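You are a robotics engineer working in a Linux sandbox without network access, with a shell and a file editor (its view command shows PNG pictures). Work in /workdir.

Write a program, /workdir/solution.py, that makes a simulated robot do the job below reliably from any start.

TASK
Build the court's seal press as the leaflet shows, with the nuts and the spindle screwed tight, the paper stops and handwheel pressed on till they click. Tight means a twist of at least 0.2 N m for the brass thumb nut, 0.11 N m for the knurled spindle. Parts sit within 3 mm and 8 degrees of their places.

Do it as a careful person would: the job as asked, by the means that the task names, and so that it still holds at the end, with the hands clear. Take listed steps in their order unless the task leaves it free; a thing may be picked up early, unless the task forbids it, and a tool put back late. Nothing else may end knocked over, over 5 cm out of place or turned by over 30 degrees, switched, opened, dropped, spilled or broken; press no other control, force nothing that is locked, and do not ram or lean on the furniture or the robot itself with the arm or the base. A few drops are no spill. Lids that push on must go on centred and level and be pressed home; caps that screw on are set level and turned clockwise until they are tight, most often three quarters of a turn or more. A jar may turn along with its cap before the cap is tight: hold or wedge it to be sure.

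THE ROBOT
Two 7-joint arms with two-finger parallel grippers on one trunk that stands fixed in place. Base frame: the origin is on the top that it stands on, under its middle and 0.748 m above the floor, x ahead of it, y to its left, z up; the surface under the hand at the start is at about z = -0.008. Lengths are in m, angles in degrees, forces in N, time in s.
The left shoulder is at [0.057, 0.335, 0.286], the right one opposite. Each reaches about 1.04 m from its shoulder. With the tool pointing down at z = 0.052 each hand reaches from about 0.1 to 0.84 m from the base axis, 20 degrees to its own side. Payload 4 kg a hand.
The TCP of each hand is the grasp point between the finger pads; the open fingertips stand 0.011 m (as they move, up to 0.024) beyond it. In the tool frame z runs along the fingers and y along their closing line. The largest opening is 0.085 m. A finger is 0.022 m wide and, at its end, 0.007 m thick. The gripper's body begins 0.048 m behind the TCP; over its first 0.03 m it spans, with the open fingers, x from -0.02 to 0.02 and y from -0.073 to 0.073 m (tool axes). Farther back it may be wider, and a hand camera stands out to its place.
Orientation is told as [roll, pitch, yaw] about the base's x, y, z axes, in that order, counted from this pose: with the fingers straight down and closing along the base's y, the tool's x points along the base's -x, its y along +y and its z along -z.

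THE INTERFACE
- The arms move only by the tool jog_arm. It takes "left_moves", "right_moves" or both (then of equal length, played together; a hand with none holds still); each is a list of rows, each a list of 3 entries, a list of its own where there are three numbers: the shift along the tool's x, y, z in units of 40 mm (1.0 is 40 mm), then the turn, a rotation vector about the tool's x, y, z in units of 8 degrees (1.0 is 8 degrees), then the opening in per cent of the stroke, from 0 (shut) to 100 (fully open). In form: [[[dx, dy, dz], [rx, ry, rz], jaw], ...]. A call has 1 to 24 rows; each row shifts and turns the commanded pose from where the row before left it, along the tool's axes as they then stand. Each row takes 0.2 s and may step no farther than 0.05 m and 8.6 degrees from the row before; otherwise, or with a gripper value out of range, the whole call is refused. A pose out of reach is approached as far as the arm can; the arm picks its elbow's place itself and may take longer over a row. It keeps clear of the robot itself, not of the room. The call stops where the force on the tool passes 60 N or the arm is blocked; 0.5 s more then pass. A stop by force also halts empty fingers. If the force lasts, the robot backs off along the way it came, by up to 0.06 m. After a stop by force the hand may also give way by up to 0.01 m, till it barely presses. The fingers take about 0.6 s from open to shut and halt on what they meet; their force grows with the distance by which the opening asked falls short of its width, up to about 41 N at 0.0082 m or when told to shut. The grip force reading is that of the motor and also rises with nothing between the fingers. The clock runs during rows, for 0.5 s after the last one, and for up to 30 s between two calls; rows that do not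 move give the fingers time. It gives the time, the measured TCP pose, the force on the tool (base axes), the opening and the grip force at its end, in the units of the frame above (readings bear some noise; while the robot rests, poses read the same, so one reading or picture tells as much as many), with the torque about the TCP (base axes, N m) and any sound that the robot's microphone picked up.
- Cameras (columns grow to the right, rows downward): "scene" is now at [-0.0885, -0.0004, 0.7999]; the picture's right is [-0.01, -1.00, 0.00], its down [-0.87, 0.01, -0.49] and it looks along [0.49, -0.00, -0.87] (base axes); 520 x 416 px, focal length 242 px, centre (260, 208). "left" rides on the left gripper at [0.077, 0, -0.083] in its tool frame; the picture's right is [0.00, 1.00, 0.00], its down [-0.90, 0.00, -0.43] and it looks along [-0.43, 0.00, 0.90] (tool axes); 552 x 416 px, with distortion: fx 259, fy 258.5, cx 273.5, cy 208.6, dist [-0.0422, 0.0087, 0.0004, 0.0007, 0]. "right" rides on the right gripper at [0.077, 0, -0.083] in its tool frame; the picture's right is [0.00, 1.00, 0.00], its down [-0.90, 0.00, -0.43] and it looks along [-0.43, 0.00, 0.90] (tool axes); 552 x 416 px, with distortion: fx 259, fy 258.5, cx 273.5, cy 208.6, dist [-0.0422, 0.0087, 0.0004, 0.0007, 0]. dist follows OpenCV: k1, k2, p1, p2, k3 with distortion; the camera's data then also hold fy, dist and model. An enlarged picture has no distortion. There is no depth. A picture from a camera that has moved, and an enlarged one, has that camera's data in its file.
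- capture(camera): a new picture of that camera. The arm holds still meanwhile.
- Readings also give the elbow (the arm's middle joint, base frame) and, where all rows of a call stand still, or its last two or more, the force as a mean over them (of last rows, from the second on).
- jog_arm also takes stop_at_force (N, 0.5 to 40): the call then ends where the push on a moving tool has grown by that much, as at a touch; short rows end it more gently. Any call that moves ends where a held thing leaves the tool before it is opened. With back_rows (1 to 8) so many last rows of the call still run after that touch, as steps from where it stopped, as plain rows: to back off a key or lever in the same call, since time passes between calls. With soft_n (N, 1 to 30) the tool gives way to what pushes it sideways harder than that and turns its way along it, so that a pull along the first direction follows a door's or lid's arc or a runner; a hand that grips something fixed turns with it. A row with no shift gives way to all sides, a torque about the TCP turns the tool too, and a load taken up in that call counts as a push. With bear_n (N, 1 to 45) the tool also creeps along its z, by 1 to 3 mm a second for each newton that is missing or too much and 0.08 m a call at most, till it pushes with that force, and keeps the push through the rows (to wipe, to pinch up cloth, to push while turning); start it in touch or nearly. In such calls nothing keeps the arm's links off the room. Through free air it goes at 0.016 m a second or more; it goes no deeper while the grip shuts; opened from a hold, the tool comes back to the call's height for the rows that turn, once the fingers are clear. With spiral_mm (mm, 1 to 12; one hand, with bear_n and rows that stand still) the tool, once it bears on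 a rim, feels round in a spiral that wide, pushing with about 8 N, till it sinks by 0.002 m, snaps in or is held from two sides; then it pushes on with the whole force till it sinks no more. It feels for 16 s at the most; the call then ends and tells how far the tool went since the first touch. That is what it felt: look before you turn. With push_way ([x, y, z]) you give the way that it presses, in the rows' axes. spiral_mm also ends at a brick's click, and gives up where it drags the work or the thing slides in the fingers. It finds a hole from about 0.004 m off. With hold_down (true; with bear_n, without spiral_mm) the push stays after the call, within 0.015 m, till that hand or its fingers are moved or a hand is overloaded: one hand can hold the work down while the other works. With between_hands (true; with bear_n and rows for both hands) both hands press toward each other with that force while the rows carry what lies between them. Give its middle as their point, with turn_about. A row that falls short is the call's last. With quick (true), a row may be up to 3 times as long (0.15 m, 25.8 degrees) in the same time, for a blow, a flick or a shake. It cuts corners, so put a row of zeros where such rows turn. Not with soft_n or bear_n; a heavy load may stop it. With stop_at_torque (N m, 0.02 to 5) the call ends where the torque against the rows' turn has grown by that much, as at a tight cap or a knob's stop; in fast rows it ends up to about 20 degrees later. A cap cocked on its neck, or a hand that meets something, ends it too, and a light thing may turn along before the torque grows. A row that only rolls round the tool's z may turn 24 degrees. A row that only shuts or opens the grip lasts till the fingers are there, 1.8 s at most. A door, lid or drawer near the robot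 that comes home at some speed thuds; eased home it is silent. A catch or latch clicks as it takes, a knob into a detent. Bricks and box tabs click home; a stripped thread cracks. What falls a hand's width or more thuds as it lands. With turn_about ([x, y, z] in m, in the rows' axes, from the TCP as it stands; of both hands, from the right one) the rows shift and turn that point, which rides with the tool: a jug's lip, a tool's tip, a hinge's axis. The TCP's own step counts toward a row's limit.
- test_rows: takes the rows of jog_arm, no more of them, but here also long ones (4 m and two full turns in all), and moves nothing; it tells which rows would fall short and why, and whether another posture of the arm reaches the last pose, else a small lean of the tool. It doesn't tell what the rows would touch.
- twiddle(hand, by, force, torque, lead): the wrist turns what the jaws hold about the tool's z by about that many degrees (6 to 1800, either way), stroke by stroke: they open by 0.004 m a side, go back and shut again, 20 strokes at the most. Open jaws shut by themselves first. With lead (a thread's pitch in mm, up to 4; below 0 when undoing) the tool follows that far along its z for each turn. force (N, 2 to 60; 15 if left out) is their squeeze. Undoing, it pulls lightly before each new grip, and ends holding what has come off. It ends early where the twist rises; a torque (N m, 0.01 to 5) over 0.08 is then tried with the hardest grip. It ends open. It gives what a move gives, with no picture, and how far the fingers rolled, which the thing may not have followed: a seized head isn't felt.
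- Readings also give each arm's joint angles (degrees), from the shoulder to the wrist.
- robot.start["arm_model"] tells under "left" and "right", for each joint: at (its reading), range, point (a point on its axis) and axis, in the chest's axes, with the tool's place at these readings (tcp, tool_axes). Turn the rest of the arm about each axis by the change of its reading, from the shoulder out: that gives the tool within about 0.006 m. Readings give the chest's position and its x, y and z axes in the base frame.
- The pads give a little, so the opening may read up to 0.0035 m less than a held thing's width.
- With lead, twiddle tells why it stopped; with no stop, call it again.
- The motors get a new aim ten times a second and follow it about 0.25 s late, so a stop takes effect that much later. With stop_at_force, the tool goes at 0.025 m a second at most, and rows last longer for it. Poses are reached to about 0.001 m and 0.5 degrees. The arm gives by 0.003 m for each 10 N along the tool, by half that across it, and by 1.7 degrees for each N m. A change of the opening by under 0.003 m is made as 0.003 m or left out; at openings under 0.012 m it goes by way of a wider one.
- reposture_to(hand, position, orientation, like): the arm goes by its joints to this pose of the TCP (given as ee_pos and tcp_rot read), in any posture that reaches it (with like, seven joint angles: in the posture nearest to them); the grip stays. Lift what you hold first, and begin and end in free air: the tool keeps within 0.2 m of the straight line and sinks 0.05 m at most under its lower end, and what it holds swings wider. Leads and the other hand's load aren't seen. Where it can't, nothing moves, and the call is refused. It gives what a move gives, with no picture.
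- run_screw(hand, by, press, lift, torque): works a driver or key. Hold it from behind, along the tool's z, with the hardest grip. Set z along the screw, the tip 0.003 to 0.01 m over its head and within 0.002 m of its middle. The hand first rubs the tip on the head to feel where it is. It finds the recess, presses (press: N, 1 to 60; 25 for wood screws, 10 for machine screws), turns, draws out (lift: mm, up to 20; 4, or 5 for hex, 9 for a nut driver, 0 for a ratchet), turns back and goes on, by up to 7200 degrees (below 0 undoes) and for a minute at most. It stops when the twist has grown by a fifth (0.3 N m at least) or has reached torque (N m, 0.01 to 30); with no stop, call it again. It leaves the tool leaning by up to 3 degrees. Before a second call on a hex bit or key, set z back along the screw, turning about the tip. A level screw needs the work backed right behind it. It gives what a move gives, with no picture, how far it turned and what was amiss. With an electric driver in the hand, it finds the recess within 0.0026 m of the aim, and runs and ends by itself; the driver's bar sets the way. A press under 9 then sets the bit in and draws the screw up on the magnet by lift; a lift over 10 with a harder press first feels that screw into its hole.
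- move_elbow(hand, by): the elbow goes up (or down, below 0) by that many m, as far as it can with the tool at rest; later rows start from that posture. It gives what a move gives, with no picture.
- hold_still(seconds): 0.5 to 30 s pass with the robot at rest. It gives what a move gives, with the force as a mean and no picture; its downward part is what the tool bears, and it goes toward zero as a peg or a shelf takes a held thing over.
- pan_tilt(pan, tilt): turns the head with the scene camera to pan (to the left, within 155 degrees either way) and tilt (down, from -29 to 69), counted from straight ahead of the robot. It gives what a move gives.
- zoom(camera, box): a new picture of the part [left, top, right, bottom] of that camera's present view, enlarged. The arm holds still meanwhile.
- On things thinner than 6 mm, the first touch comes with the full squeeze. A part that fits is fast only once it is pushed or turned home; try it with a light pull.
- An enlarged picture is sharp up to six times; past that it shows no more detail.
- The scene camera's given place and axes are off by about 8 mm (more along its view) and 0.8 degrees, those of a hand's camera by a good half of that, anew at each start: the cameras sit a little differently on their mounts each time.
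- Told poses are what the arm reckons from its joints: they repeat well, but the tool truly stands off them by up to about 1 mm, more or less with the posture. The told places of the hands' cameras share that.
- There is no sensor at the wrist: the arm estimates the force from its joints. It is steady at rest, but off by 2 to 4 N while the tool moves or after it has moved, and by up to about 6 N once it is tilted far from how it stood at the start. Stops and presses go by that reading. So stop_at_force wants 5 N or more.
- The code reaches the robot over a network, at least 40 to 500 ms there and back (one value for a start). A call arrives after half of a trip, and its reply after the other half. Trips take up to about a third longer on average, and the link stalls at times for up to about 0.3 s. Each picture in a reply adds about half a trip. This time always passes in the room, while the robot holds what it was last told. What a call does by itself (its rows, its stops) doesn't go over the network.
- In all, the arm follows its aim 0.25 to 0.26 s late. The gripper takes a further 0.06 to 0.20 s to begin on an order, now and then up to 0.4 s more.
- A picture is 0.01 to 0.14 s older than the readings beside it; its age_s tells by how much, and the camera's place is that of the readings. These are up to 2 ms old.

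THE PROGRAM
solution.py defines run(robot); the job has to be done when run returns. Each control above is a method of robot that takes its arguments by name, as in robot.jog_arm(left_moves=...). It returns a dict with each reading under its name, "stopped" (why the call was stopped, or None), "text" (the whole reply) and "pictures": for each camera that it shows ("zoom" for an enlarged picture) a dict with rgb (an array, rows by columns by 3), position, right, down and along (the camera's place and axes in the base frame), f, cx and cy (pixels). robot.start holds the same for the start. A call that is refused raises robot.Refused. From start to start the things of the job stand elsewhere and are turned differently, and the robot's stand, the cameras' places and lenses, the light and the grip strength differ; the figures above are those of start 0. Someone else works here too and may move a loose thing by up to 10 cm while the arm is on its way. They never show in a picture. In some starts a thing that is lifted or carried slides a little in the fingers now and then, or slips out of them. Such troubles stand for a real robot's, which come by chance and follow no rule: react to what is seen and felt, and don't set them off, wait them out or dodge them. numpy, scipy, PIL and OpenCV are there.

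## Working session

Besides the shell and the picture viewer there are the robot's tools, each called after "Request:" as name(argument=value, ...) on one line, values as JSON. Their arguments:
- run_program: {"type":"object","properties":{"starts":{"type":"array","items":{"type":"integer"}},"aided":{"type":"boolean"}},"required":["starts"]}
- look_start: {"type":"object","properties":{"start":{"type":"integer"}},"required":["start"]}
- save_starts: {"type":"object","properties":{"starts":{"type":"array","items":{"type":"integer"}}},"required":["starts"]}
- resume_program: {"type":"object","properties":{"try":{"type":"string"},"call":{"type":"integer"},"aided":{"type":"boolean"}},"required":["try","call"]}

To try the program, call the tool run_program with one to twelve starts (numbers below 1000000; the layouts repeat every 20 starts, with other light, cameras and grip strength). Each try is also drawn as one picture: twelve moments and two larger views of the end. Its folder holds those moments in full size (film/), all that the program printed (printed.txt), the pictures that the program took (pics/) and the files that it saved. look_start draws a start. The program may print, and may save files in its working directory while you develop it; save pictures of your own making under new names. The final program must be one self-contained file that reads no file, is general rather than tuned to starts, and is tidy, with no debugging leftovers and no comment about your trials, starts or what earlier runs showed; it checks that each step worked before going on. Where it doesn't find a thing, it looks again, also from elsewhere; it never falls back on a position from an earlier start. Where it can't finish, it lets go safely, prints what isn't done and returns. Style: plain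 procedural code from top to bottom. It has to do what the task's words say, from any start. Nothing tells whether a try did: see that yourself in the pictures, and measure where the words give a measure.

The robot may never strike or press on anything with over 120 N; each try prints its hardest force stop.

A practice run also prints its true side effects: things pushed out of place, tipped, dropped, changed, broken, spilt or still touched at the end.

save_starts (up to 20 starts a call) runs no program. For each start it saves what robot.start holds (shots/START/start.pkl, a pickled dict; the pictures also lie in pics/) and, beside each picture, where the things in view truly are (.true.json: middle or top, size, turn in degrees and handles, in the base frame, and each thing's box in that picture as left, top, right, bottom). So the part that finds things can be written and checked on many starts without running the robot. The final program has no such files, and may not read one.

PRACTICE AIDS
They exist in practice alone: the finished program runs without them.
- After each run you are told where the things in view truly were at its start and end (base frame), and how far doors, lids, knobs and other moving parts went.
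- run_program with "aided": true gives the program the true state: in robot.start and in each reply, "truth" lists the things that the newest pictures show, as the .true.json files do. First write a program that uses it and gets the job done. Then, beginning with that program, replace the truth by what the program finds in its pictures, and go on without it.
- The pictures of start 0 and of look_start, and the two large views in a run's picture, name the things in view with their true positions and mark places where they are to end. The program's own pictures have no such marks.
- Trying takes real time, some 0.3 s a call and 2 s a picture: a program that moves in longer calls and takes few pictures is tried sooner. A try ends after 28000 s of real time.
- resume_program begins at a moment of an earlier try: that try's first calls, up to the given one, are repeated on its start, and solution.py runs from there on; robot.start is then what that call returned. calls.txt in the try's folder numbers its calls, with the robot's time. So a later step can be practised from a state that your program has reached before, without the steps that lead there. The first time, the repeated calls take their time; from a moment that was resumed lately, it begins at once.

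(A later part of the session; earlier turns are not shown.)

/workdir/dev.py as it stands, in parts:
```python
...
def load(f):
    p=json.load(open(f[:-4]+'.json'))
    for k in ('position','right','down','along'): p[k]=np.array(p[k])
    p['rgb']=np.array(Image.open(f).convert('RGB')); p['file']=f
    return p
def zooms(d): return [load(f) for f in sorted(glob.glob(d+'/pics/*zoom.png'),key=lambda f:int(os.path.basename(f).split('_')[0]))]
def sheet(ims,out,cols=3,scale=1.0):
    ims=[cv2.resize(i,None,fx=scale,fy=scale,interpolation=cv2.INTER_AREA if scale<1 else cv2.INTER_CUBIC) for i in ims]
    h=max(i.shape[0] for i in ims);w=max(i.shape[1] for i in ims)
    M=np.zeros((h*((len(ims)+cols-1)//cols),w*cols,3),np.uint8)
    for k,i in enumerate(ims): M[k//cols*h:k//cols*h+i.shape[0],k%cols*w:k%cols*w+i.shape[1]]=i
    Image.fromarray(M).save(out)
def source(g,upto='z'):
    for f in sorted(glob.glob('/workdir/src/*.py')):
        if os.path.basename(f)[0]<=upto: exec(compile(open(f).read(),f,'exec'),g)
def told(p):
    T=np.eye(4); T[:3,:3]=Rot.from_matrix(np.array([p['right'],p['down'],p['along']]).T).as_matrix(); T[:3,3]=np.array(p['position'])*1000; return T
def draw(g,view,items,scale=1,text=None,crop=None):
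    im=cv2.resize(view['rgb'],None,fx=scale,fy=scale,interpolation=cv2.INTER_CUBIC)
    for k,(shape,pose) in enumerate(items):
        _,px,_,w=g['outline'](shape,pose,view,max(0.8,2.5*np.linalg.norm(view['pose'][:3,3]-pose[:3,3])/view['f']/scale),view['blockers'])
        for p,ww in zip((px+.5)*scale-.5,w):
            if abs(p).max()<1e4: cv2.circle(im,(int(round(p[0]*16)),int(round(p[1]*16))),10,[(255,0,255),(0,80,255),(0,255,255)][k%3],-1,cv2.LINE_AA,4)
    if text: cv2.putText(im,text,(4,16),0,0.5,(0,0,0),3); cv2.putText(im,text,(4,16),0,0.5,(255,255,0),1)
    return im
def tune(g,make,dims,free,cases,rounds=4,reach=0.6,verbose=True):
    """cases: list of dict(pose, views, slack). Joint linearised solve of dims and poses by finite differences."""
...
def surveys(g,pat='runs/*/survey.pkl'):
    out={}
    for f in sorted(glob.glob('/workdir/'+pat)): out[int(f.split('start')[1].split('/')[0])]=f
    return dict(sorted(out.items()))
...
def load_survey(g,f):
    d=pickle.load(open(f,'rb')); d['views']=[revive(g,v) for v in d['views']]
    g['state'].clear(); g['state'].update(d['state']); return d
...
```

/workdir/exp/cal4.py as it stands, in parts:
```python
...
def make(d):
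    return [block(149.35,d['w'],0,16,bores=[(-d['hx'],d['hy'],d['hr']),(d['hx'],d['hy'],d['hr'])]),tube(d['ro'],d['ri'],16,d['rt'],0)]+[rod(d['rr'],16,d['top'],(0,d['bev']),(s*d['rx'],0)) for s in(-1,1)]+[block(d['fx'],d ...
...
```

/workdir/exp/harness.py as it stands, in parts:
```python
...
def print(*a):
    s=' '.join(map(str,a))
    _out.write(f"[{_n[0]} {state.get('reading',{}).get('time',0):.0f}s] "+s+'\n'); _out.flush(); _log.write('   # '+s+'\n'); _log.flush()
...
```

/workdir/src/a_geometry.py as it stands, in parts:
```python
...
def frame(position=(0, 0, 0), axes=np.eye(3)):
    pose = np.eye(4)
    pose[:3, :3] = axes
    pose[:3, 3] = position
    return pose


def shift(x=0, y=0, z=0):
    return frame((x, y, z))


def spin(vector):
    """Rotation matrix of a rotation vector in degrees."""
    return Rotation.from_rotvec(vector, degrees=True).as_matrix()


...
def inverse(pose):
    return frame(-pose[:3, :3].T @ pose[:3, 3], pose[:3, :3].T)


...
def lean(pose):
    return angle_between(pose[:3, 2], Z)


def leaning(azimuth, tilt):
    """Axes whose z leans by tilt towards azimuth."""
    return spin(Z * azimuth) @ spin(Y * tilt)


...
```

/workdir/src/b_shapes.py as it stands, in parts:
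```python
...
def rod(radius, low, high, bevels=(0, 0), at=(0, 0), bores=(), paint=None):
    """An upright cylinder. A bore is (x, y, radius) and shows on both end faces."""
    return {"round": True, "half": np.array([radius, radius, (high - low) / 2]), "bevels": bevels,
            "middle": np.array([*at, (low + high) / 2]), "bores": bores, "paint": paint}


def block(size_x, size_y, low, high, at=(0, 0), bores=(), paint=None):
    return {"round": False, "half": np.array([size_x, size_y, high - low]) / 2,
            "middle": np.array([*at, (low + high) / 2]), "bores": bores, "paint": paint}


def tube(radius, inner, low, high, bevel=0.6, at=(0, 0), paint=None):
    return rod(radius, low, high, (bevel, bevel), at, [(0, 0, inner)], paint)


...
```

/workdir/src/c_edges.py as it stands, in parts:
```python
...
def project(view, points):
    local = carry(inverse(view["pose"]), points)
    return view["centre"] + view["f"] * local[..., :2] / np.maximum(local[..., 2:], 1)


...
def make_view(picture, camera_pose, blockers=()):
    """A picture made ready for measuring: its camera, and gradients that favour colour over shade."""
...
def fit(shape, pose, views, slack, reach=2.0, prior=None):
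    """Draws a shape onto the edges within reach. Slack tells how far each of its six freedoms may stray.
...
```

View /workdir/v/a.png

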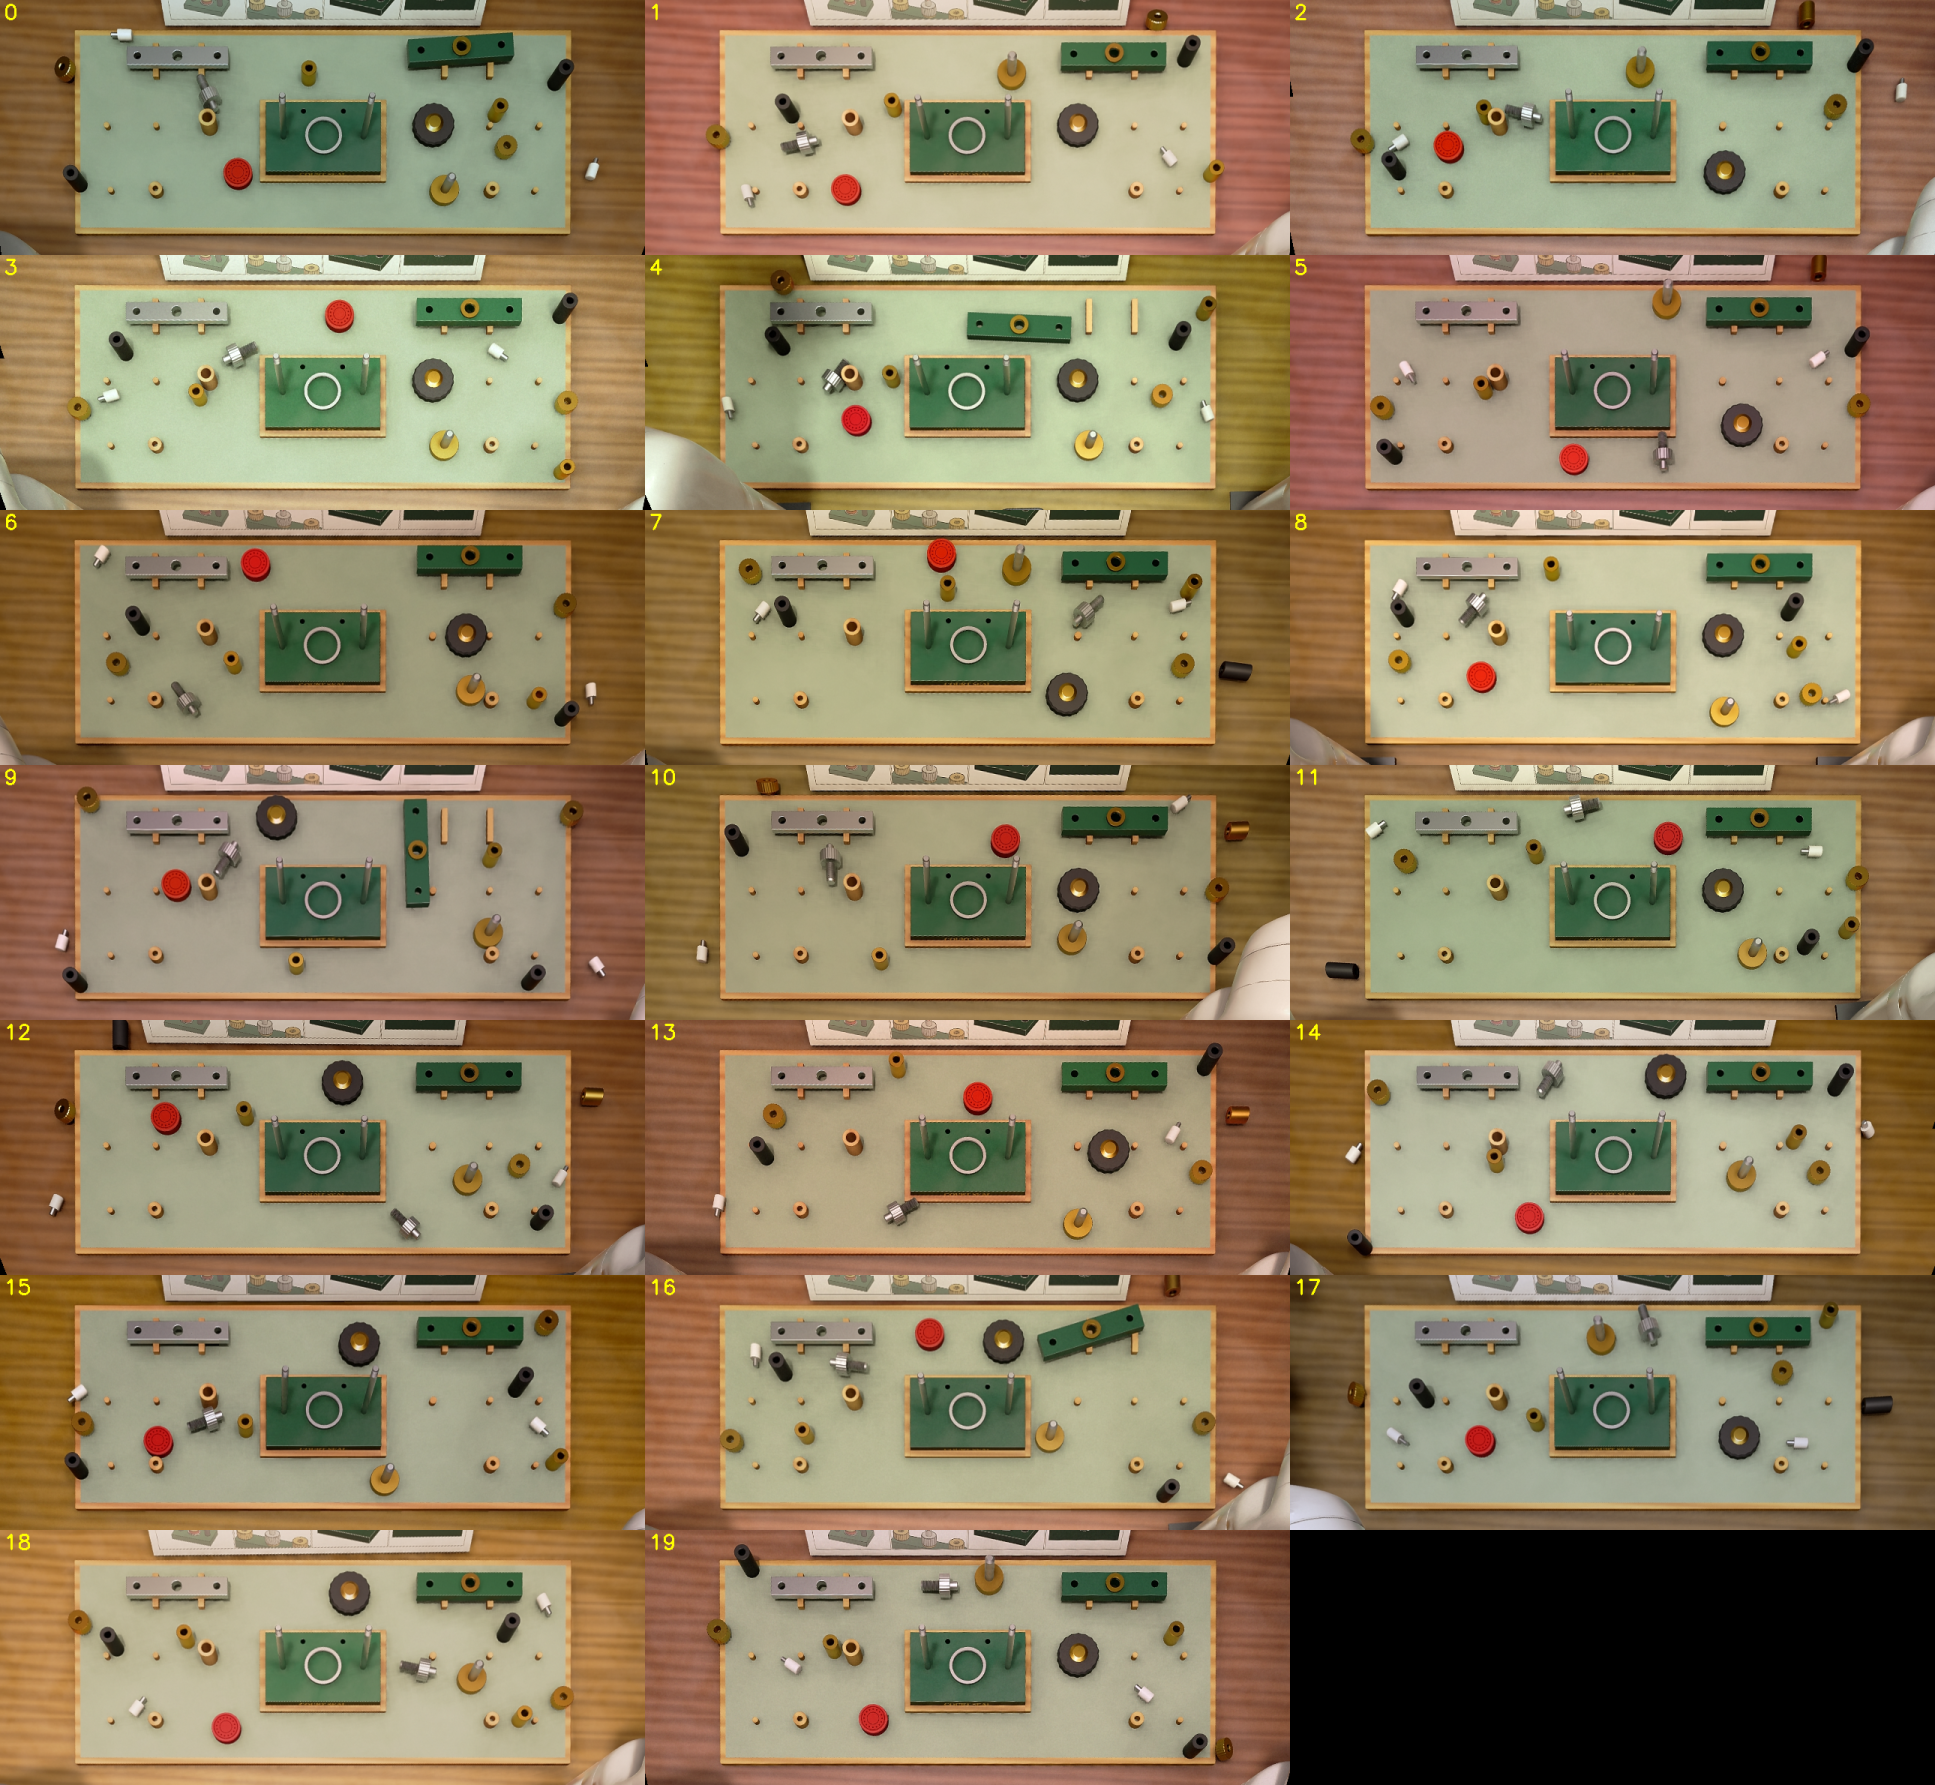

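View /workdir/v/b.png

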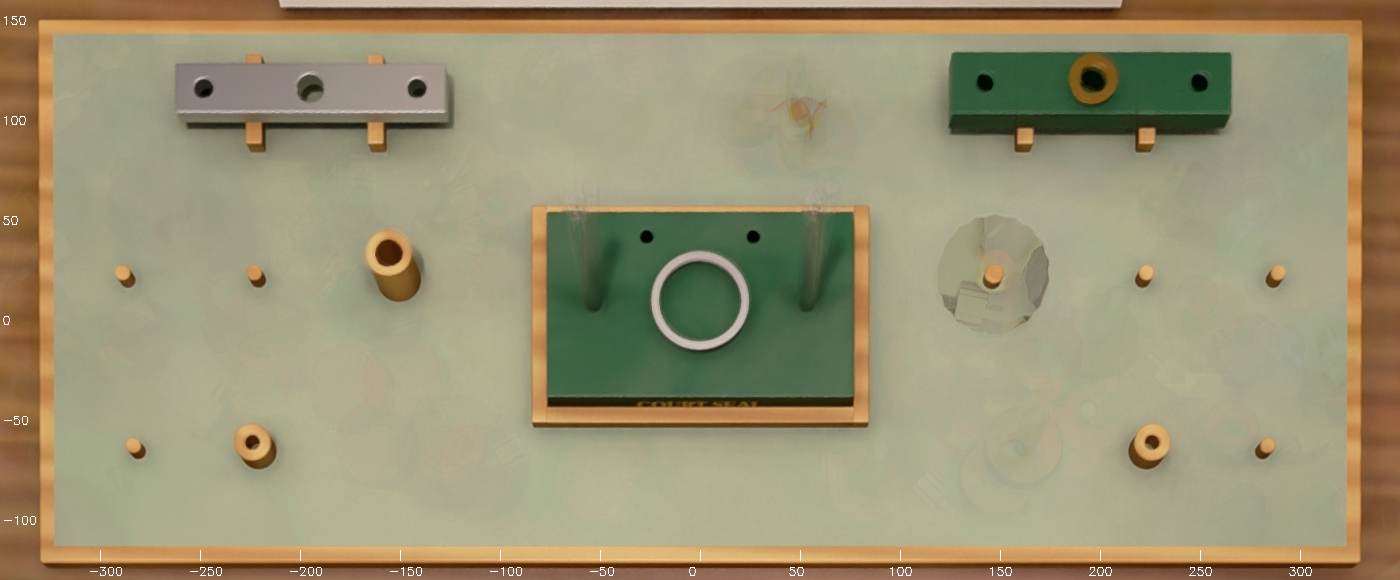

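```bash
cd /workdir && cat > /tmp/t.py <<'E'
from dev import *
source(globals()); G=globals()
D=[]
for s,f in list(surveys(G).items()):
    if s in (2,4,5,7,9,12,14,17): 
        d=load_survey(G,f); D.append((s,d))
def run(name,make,dims,at,only=None):
    cases=[]
    for s,d in D:
        if only and s not in only: continue
        for a in at:
            P=d['state']['press']@shift(*a)
            v=min(d['views'],key=lambda v:np.abs(project(v,P[:3,3])/v['size']*2-1).max())
            cases.append(dict(pose=P,views=[v],slack=[2,2,0,0,0,0],a=a,press=d['state']['press']))
    print(name); tune(G,make,dims,list(dims),cases,3,1.5)
    for a in at: print(a,np.mean([(inverse(c['press'])@c['pose'])[:2,3] for c in cases if c['a']==a],0).round(1))
run('peg',lambda d:[rod(d['r'],0,d['h'])],dict(r=3.5,h=8),[(285,20),(-285,20),(220,20),(-220,20),(280,-65),(-280,-65)])
run('wpeg',lambda d:[rod(d['r'],0,d['h'])],dict(r=4.5,h=6),[(145,20)],(2,5,7,12,14,17))
run('socket',lambda d:[tube(d['r'],d['i'],0,d['h'],0)],dict(r=9,i=3.5,h=11),[(220,-65),(-220,-65)])
run('tube',lambda d:[tube(d['r'],d['i'],0,d['h'],0)],dict(r=11,i=6.5,h=26),[(-150,20)])
run('rest',lambda d:[block(d['a'],d['b'],0,d['h'])],dict(a=8,b=42,h=8),[(160,105),(220,105)],(4,9))
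E
python /tmp/t.py
cat > /tmp/t.py <<'E'
from dev import *
Zs=zooms('runs/006_start3')
sheet([Zs[i]['rgb'] for i in list(range(24,38))+list(range(62,72))],'v/a.png',6,0.58)
E
python /tmp/t.py
```

```text
peg
0.828 {'r': 3.76, 'h': 6.69}
0.844 {'r': 3.8, 'h': 6.37}
(285, 20) [286.6  20.5]
(-285, 20) [-286.6   20.5]
(220, 20) [221.2  20.6]
(-220, 20) [-221.2   20.5]
(280, -65) [281.3 -65.2]
(-280, -65) [-281.3  -65.2]
wpeg
0.855 {'r': 4.58, 'h': 5.61}
0.86 {'r': 4.6, 'h': 5.41}
(145, 20) [145.8  20.5]
socket
0.852 {'r': 9.07, 'i': 3.34, 'h': 9.83}
0.863 {'r': 9.1, 'i': 3.35, 'h': 9.53}
(220, -65) [223.2 -65. ]
(-220, -65) [-221.2  -65. ]
tube
0.803 {'r': 10.98, 'i': 6.29, 'h': 24.61}
0.819 {'r': 11.02, 'i': 6.29, 'h': 24.18}
(-150, 20) [-150.9   20.5]
rest
0.724 {'a': 8.09, 'b': 42.47, 'h': 7.89}
0.731 {'a': 8.06, 'b': 42.76, 'h': 7.87}
(160, 105) [160.9 105.9]
(220, 105) [221.4 106.1]
```

View /workdir/v/a.png

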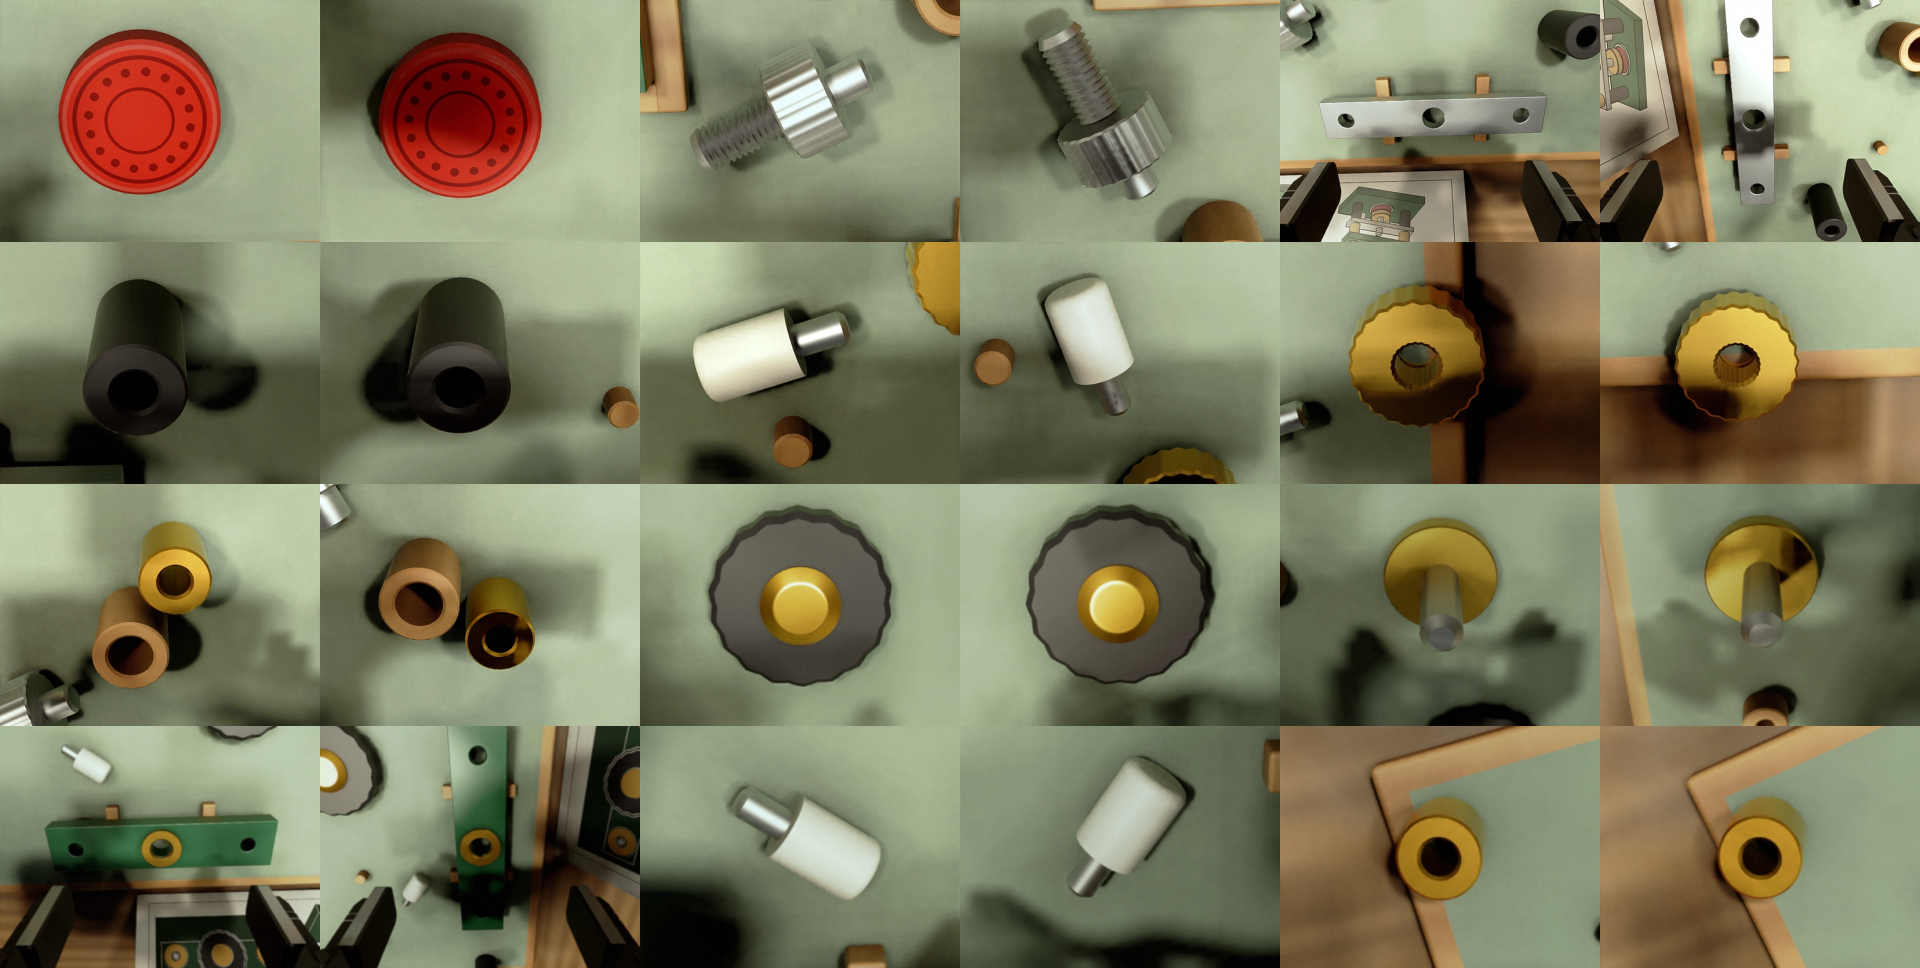

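```bash
cd /workdir && cat > /tmp/t.py <<'E'
from dev import *
source(globals()); G=globals()
Zs=zooms('runs/006_start3'); M=pickle.load(open('exp/mount3.pkl','rb'))
def V(i): return make_view(Zs[i],told(Zs[i])@M['left' if i<40 else 'right'])
lev=1.0
ims=[]
def job(name,make,dims,free,items,show=True):
    cases=[]
    for idx,xy,z,att in items:
        vs=[V(i) for i in idx]; best=None
        for a in att:
            P=frame((*xy,z+lev),a); sl=[3,3,.5,.3,.3,5] if abs(a[2,2])>.9 else [3,3,.5,1,1,10]
            r=fit(make(dims),P,vs,sl,3.0)
            if best is None or r[1]>best[1]: best=r
        cases.append(dict(pose=best[0],views=vs,slack=sl,prior=frame((*best[0][:2,3],z+lev),best[0][:3,:3])))
    print(name); tune(G,make,dims,free,cases,4,1.0)
    for c in cases:
        print('  ',c['pose'][:3,3].round(2),round(lean(c['pose']),1))
    c=cases[0]; ims.append(draw(G,c['views'][0],[(make(dims),c['pose'])],1,name))
I=[np.eye(3)]; L=[leaning(a,90) for a in range(0,360,15)]
job('red',lambda d:[rod(d['r'],-6,d['h'],(1,d['b']))],dict(r=19,h=6,b=1.2),['r','h','b'],[((24,25),(381,6),6,I)])
job('spindle',lambda d:[rod(d['r'],-7,d['h'],(.6,.6)),rod(d['rt'],d['lo'],-7,(1,0)),rod(d['rs'],d['h'],d['hi'],(0,1))],dict(r=12.75,h=7,rt=5.5,lo=-31,rs=5,hi=17),['r','h','rt','lo','rs','hi'],[((26,27),(323,141),13,L)])
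job('bar',lambda d:[block(d['a'],d['b'],-4,4,bores=[(-52,0,d['i']),(0,0,d['j']),(52,0,d['i'])])],dict(a=132,b=24,i=4.8,j=6.8),['a','b','i','j'],[((28,29),(377,218),12,[spin(Z*-88.5)])])
job('black',lambda d:[tube(d['r'],d['i'],-18,18,d['b'])],dict(r=9.5,i=5,b=.6),['r','i','b'],[((30,31),(328,288),18,I)])
job('stop',lambda d:[rod(d['r'],-9,d['h'],(0,d['b'])),rod(d['p'],d['lo'],-9,(d['c'],0))],dict(r=6.5,h=9,b=1.2,p=3,lo=-19,c=.9),['r','h','b','p','lo','c'],[((32,33),(269.6,303),6.5,L),((68,69),(341,-209),6.5,L)])
job('nut',lambda d:[tube(d['r'],d['i'],-7,7,d['b'])],dict(r=12.75,i=4.8,b=.6),['r','i','b'],[((34,35),(250,345),7,I),((72,73),(275,-294),7,I)])
job('brass',lambda d:[tube(d['r'],d['i'],-12,12,d['b'])],dict(r=9.5,i=5,b=.6),['r','i','b'],[((36,37),(270,189),12,I),((70,71),(185,-293),12,I)])
job('wheel',lambda d:[rod(d['r'],-6,d['h'],(1,d['b'])),rod(d['c'],d['h'],9.6,(0,d['e']))],dict(r=26.4,h=6,b=1.2,c=12,e=3.6),['r','h','b','c','e'],[((62,63),(300,-119),6,I)])
job('seal',lambda d:[rod(d['r'],-5,d['h'],(.6,.6)),rod(d['s'],d['h'],40,(0,d['e']))],dict(r=19,h=5,s=6,e=2.2),['r','h','s','e'],[((64,65),(215,-136),5,I)])
job('bridge',lambda d:[block(d['a'],d['b'],-7,d['h'],bores=[(-52,0,d['i']),(52,0,d['i'])]),tube(d['r'],d['j'],d['h'],8,0)],dict(a=136,b=30,h=7,i=4.7,r=12,j=7),['a','b','h','i','r','j'],[((66,67),(386,-162),15,[spin(Z*-88.5)])])
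sheet(ims,'v/a.png',4,0.85)
E
python /tmp/t.py
```

```text
red
0.778 {'r': 18.93, 'h': 5.59, 'b': 0.96}
0.853 {'r': 18.95, 'h': 5.56, 'b': 0.97}
   [380.81   6.14   7.64] 0.1
spindle
0.35 {'r': 13.14, 'h': 7.08, 'rt': 5.55, 'lo': -31.03, 'rs': 4.99, 'hi': 17.09}
0.374 {'r': 13.16, 'h': 7.12, 'rt': 5.58, 'lo': -31.09, 'rs': 5.01, 'hi': 17.13}
   [322.95 141.56  13.58] 90.0
bar
0.759 {'a': 131.85, 'b': 23.69, 'i': 4.71, 'j': 6.73}
0.762 {'a': 131.84, 'b': 23.68, 'i': 4.72, 'j': 6.73}
   [376.54 218.35  12.76] 0.1
black
0.516 {'r': 9.87, 'i': 4.97, 'b': 0.3}
0.537 {'r': 9.94, 'i': 5.07, 'b': 0.42}
   [327.93 288.02  19.15] 0.1
stop
0.344 {'r': 6.52, 'h': 8.91, 'b': 0.89, 'p': 3.01, 'lo': -18.85, 'c': 0.85}
0.355 {'r': 6.52, 'h': 8.86, 'b': 0.93, 'p': 3.02, 'lo': -18.87, 'c': 0.89}
   [269.58 303.35   7.71] 90.6
   [ 335.56 -207.69    7.43] 90.0
nut/workdir/dev.py:45: RuntimeWarning: Mean of empty slice.
  off,pr=g['edge_profiles'](v,px,n,int(3*reach/gr.mean())+3); off=off*gr
numpy/_core/_methods.py:144: RuntimeWarning: invalid value encountered in scalar divide
  ret = ret.dtype.type(ret / rcount)
Traceback (most recent call last):
  File "/tmp/t.py", line 26, in <module>
    job('nut',lambda d:[tube(d['r'],d['i'],-7,7,d['b'])],dict(r=12.75,i=4.8,b=.6),['r','i','b'],[((34,35),(250,345),7,I),((72,73),(275,-294),7,I)])
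    ~~~^^^^^^^^^^^^^^^^^^^^^^^^^^^^^^^^^^^^^^^^^^^^^^^^^^^^^^^^^^^^^^^^^^^^^^^^^^^^^^^^^^^^^^^^^^^^^^^^^^^^^^^^^^^^^^^^^^^^^^^^^^^^^^^^^^^^^^^^^^^^
  File "/tmp/t.py", line 16, in job
    print(name); tune(G,make,dims,free,cases,4,1.0)
                 ~~~~^^^^^^^^^^^^^^^^^^^^^^^^^^^^^^
  File "/workdir/dev.py", line 45, in tune
    off,pr=g['edge_profiles'](v,px,n,int(3*reach/gr.mean())+3); off=off*gr
                                     ~~~^^^^^^^^^^^^^^^^^^^
ValueError: cannot convert float NaN to integer
```

View /workdir/v/a.png

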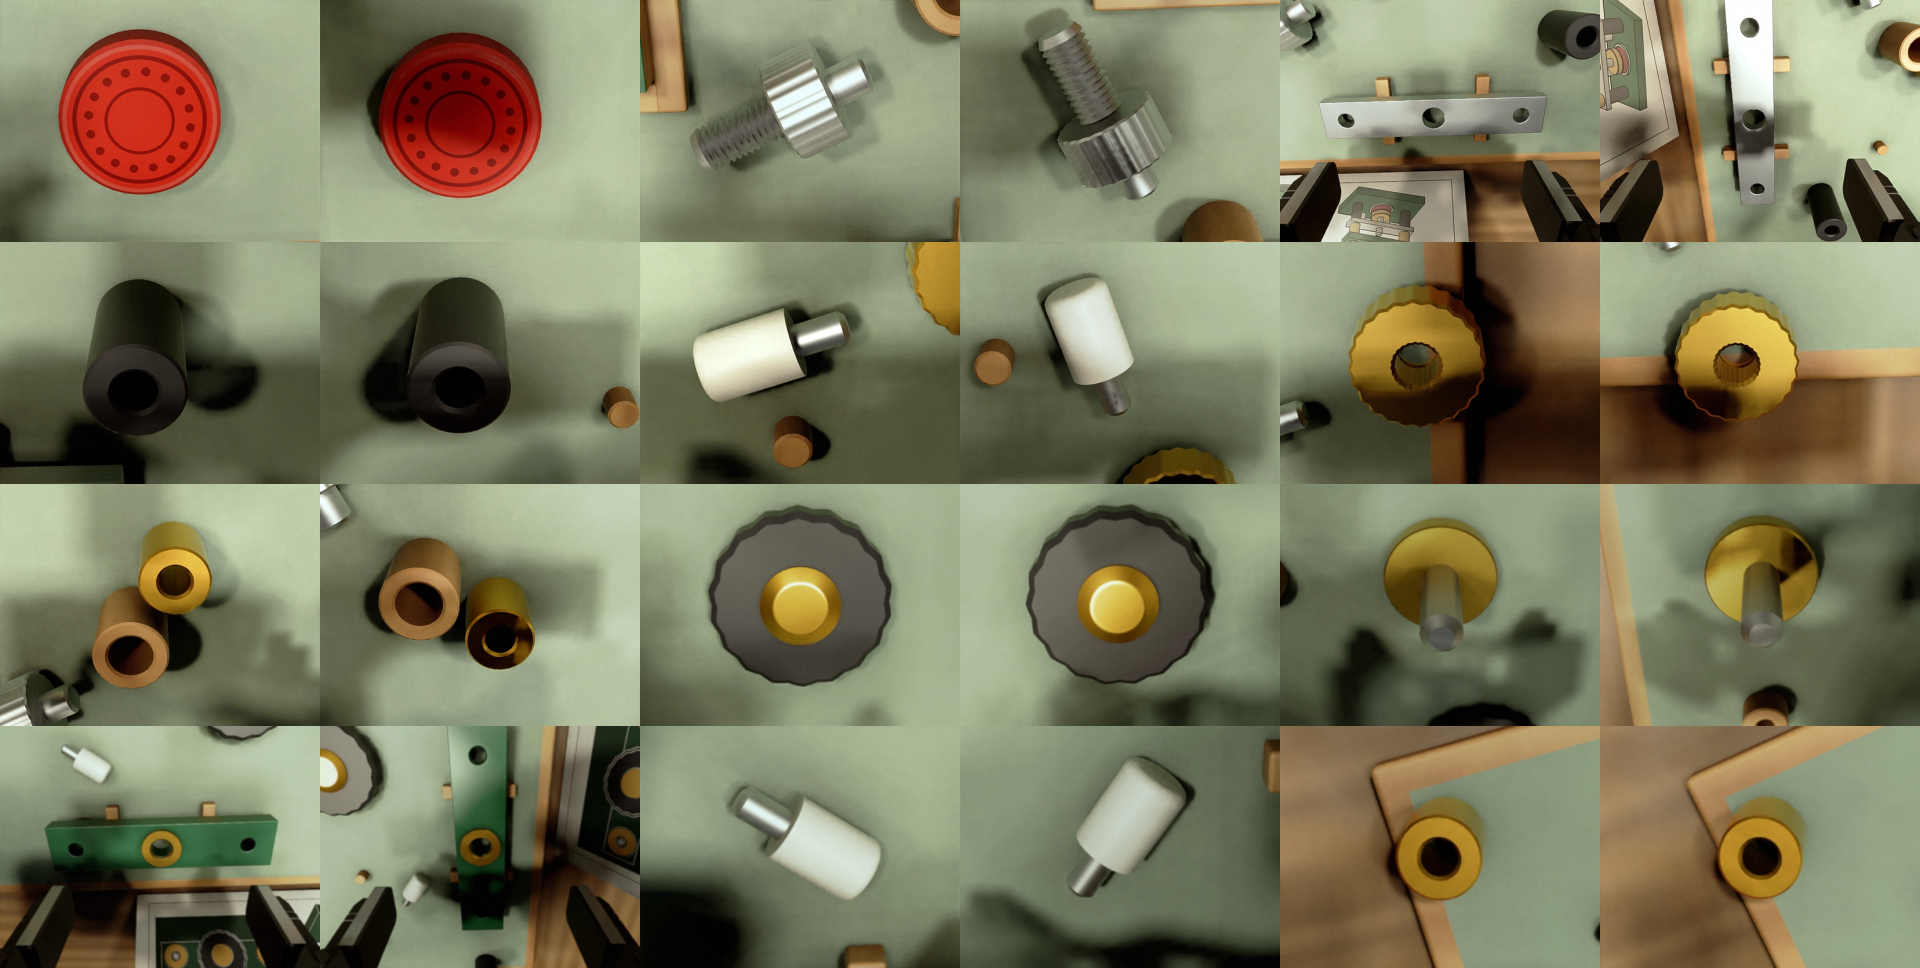

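```bash
cd /workdir && sed -i 's/,((72,73),(275,-294),7,I)//; s/\[((26,27),(323,141),13,L)\]/[((26,),(323,141),13,L),((27,),(323,141),13,L)]/; s/\[((32,33),(269.6,303),6.5,L),((68,69),(341,-209),6.5,L)\]/[((32,),(269.6,303),6.5,L),((33,),(269.6,303),6.5,L),((68,),(335.5,-208),6.5,L),((69,),(335.5,-208),6.5,L)]/' /tmp/t.py && sed -i 's/    c=cases\[0\]; ims.append(draw(G,c\[.views.\]\[0\],\[(make(dims),c\[.pose.\])\],1,name))/    for c in cases[::2]: ims.append(draw(G,c["views"][0],[(make(dims),c["pose"])],1,name))/' /tmp/t.py && python /tmp/t.py
```

```text
red
0.778 {'r': 18.93, 'h': 5.59, 'b': 0.96}
0.853 {'r': 18.95, 'h': 5.56, 'b': 0.97}
   [380.81   6.14   7.64] 0.1
spindle
0.368 {'r': 13.12, 'h': 7.01, 'rt': 5.52, 'lo': -30.96, 'rs': 4.99, 'hi': 16.99}
0.39 {'r': 13.18, 'h': 7.04, 'rt': 5.55, 'lo': -31.01, 'rs': 5.0, 'hi': 17.01}
   [322.6  141.55  14.31] 90.2
   [323.   141.38  14.26] 89.7
bar
0.759 {'a': 131.85, 'b': 23.69, 'i': 4.71, 'j': 6.73}
0.762 {'a': 131.84, 'b': 23.68, 'i': 4.72, 'j': 6.73}
   [376.54 218.35  12.76] 0.1
black
0.516 {'r': 9.87, 'i': 4.97, 'b': 0.3}
0.537 {'r': 9.94, 'i': 5.07, 'b': 0.42}
   [327.93 288.02  19.15] 0.1
stop
0.388 {'r': 6.53, 'h': 8.98, 'b': 1.02, 'p': 3.03, 'lo': -18.93, 'c': 0.83}
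0.395 {'r': 6.53, 'h': 8.95, 'b': 1.05, 'p': 3.03, 'lo': -18.94, 'c': 0.89}
   [269.71 303.27   7.33] 90.2
   [269.62 303.64   7.24] 89.9
   [ 335.76 -207.78    7.52] 90.2
   [ 335.83 -207.4     7.53] 90.0
nut
0.455 {'r': 13.07, 'i': 4.96, 'b': 0.09}
0.457 {'r': 13.06, 'i': 5.02, 'b': 0.07}
   [250.19 345.15   8.69] 0.1
brass
0.575 {'r': 9.72, 'i': 4.94, 'b': 0.1}
0.604 {'r': 9.75, 'i': 5.01, 'b': 0.12}
   [270.43 188.67  12.87] 0.4
   [ 185.11 -292.6    13.19] 0.6
wheel
0.481 {'r': 26.68, 'h': 5.46, 'b': 1.5, 'c': 12.0, 'e': 4.0}
0.49 {'r': 26.72, 'h': 5.35, 'b': 1.54, 'c': 11.99, 'e': 4.0}
   [ 299.51 -118.53    7.46] 0.0
seal
0.632 {'r': 18.9, 'h': 4.25, 's': 5.99, 'e': 2.48}
0.645 {'r': 18.91, 'h': 4.04, 's': 6.0, 'e': 2.51}
   [ 215.12 -135.63    6.06] 0.1
bridge
0.616 {'a': 134.91, 'b': 29.17, 'h': 6.09, 'i': 4.47, 'r': 12.2, 'j': 6.22}
0.635 {'a': 134.71, 'b': 29.09, 'h': 5.99, 'i': 4.45, 'r': 12.2, 'j': 6.18}
   [ 385.76 -161.18   15.97] 0.0
```

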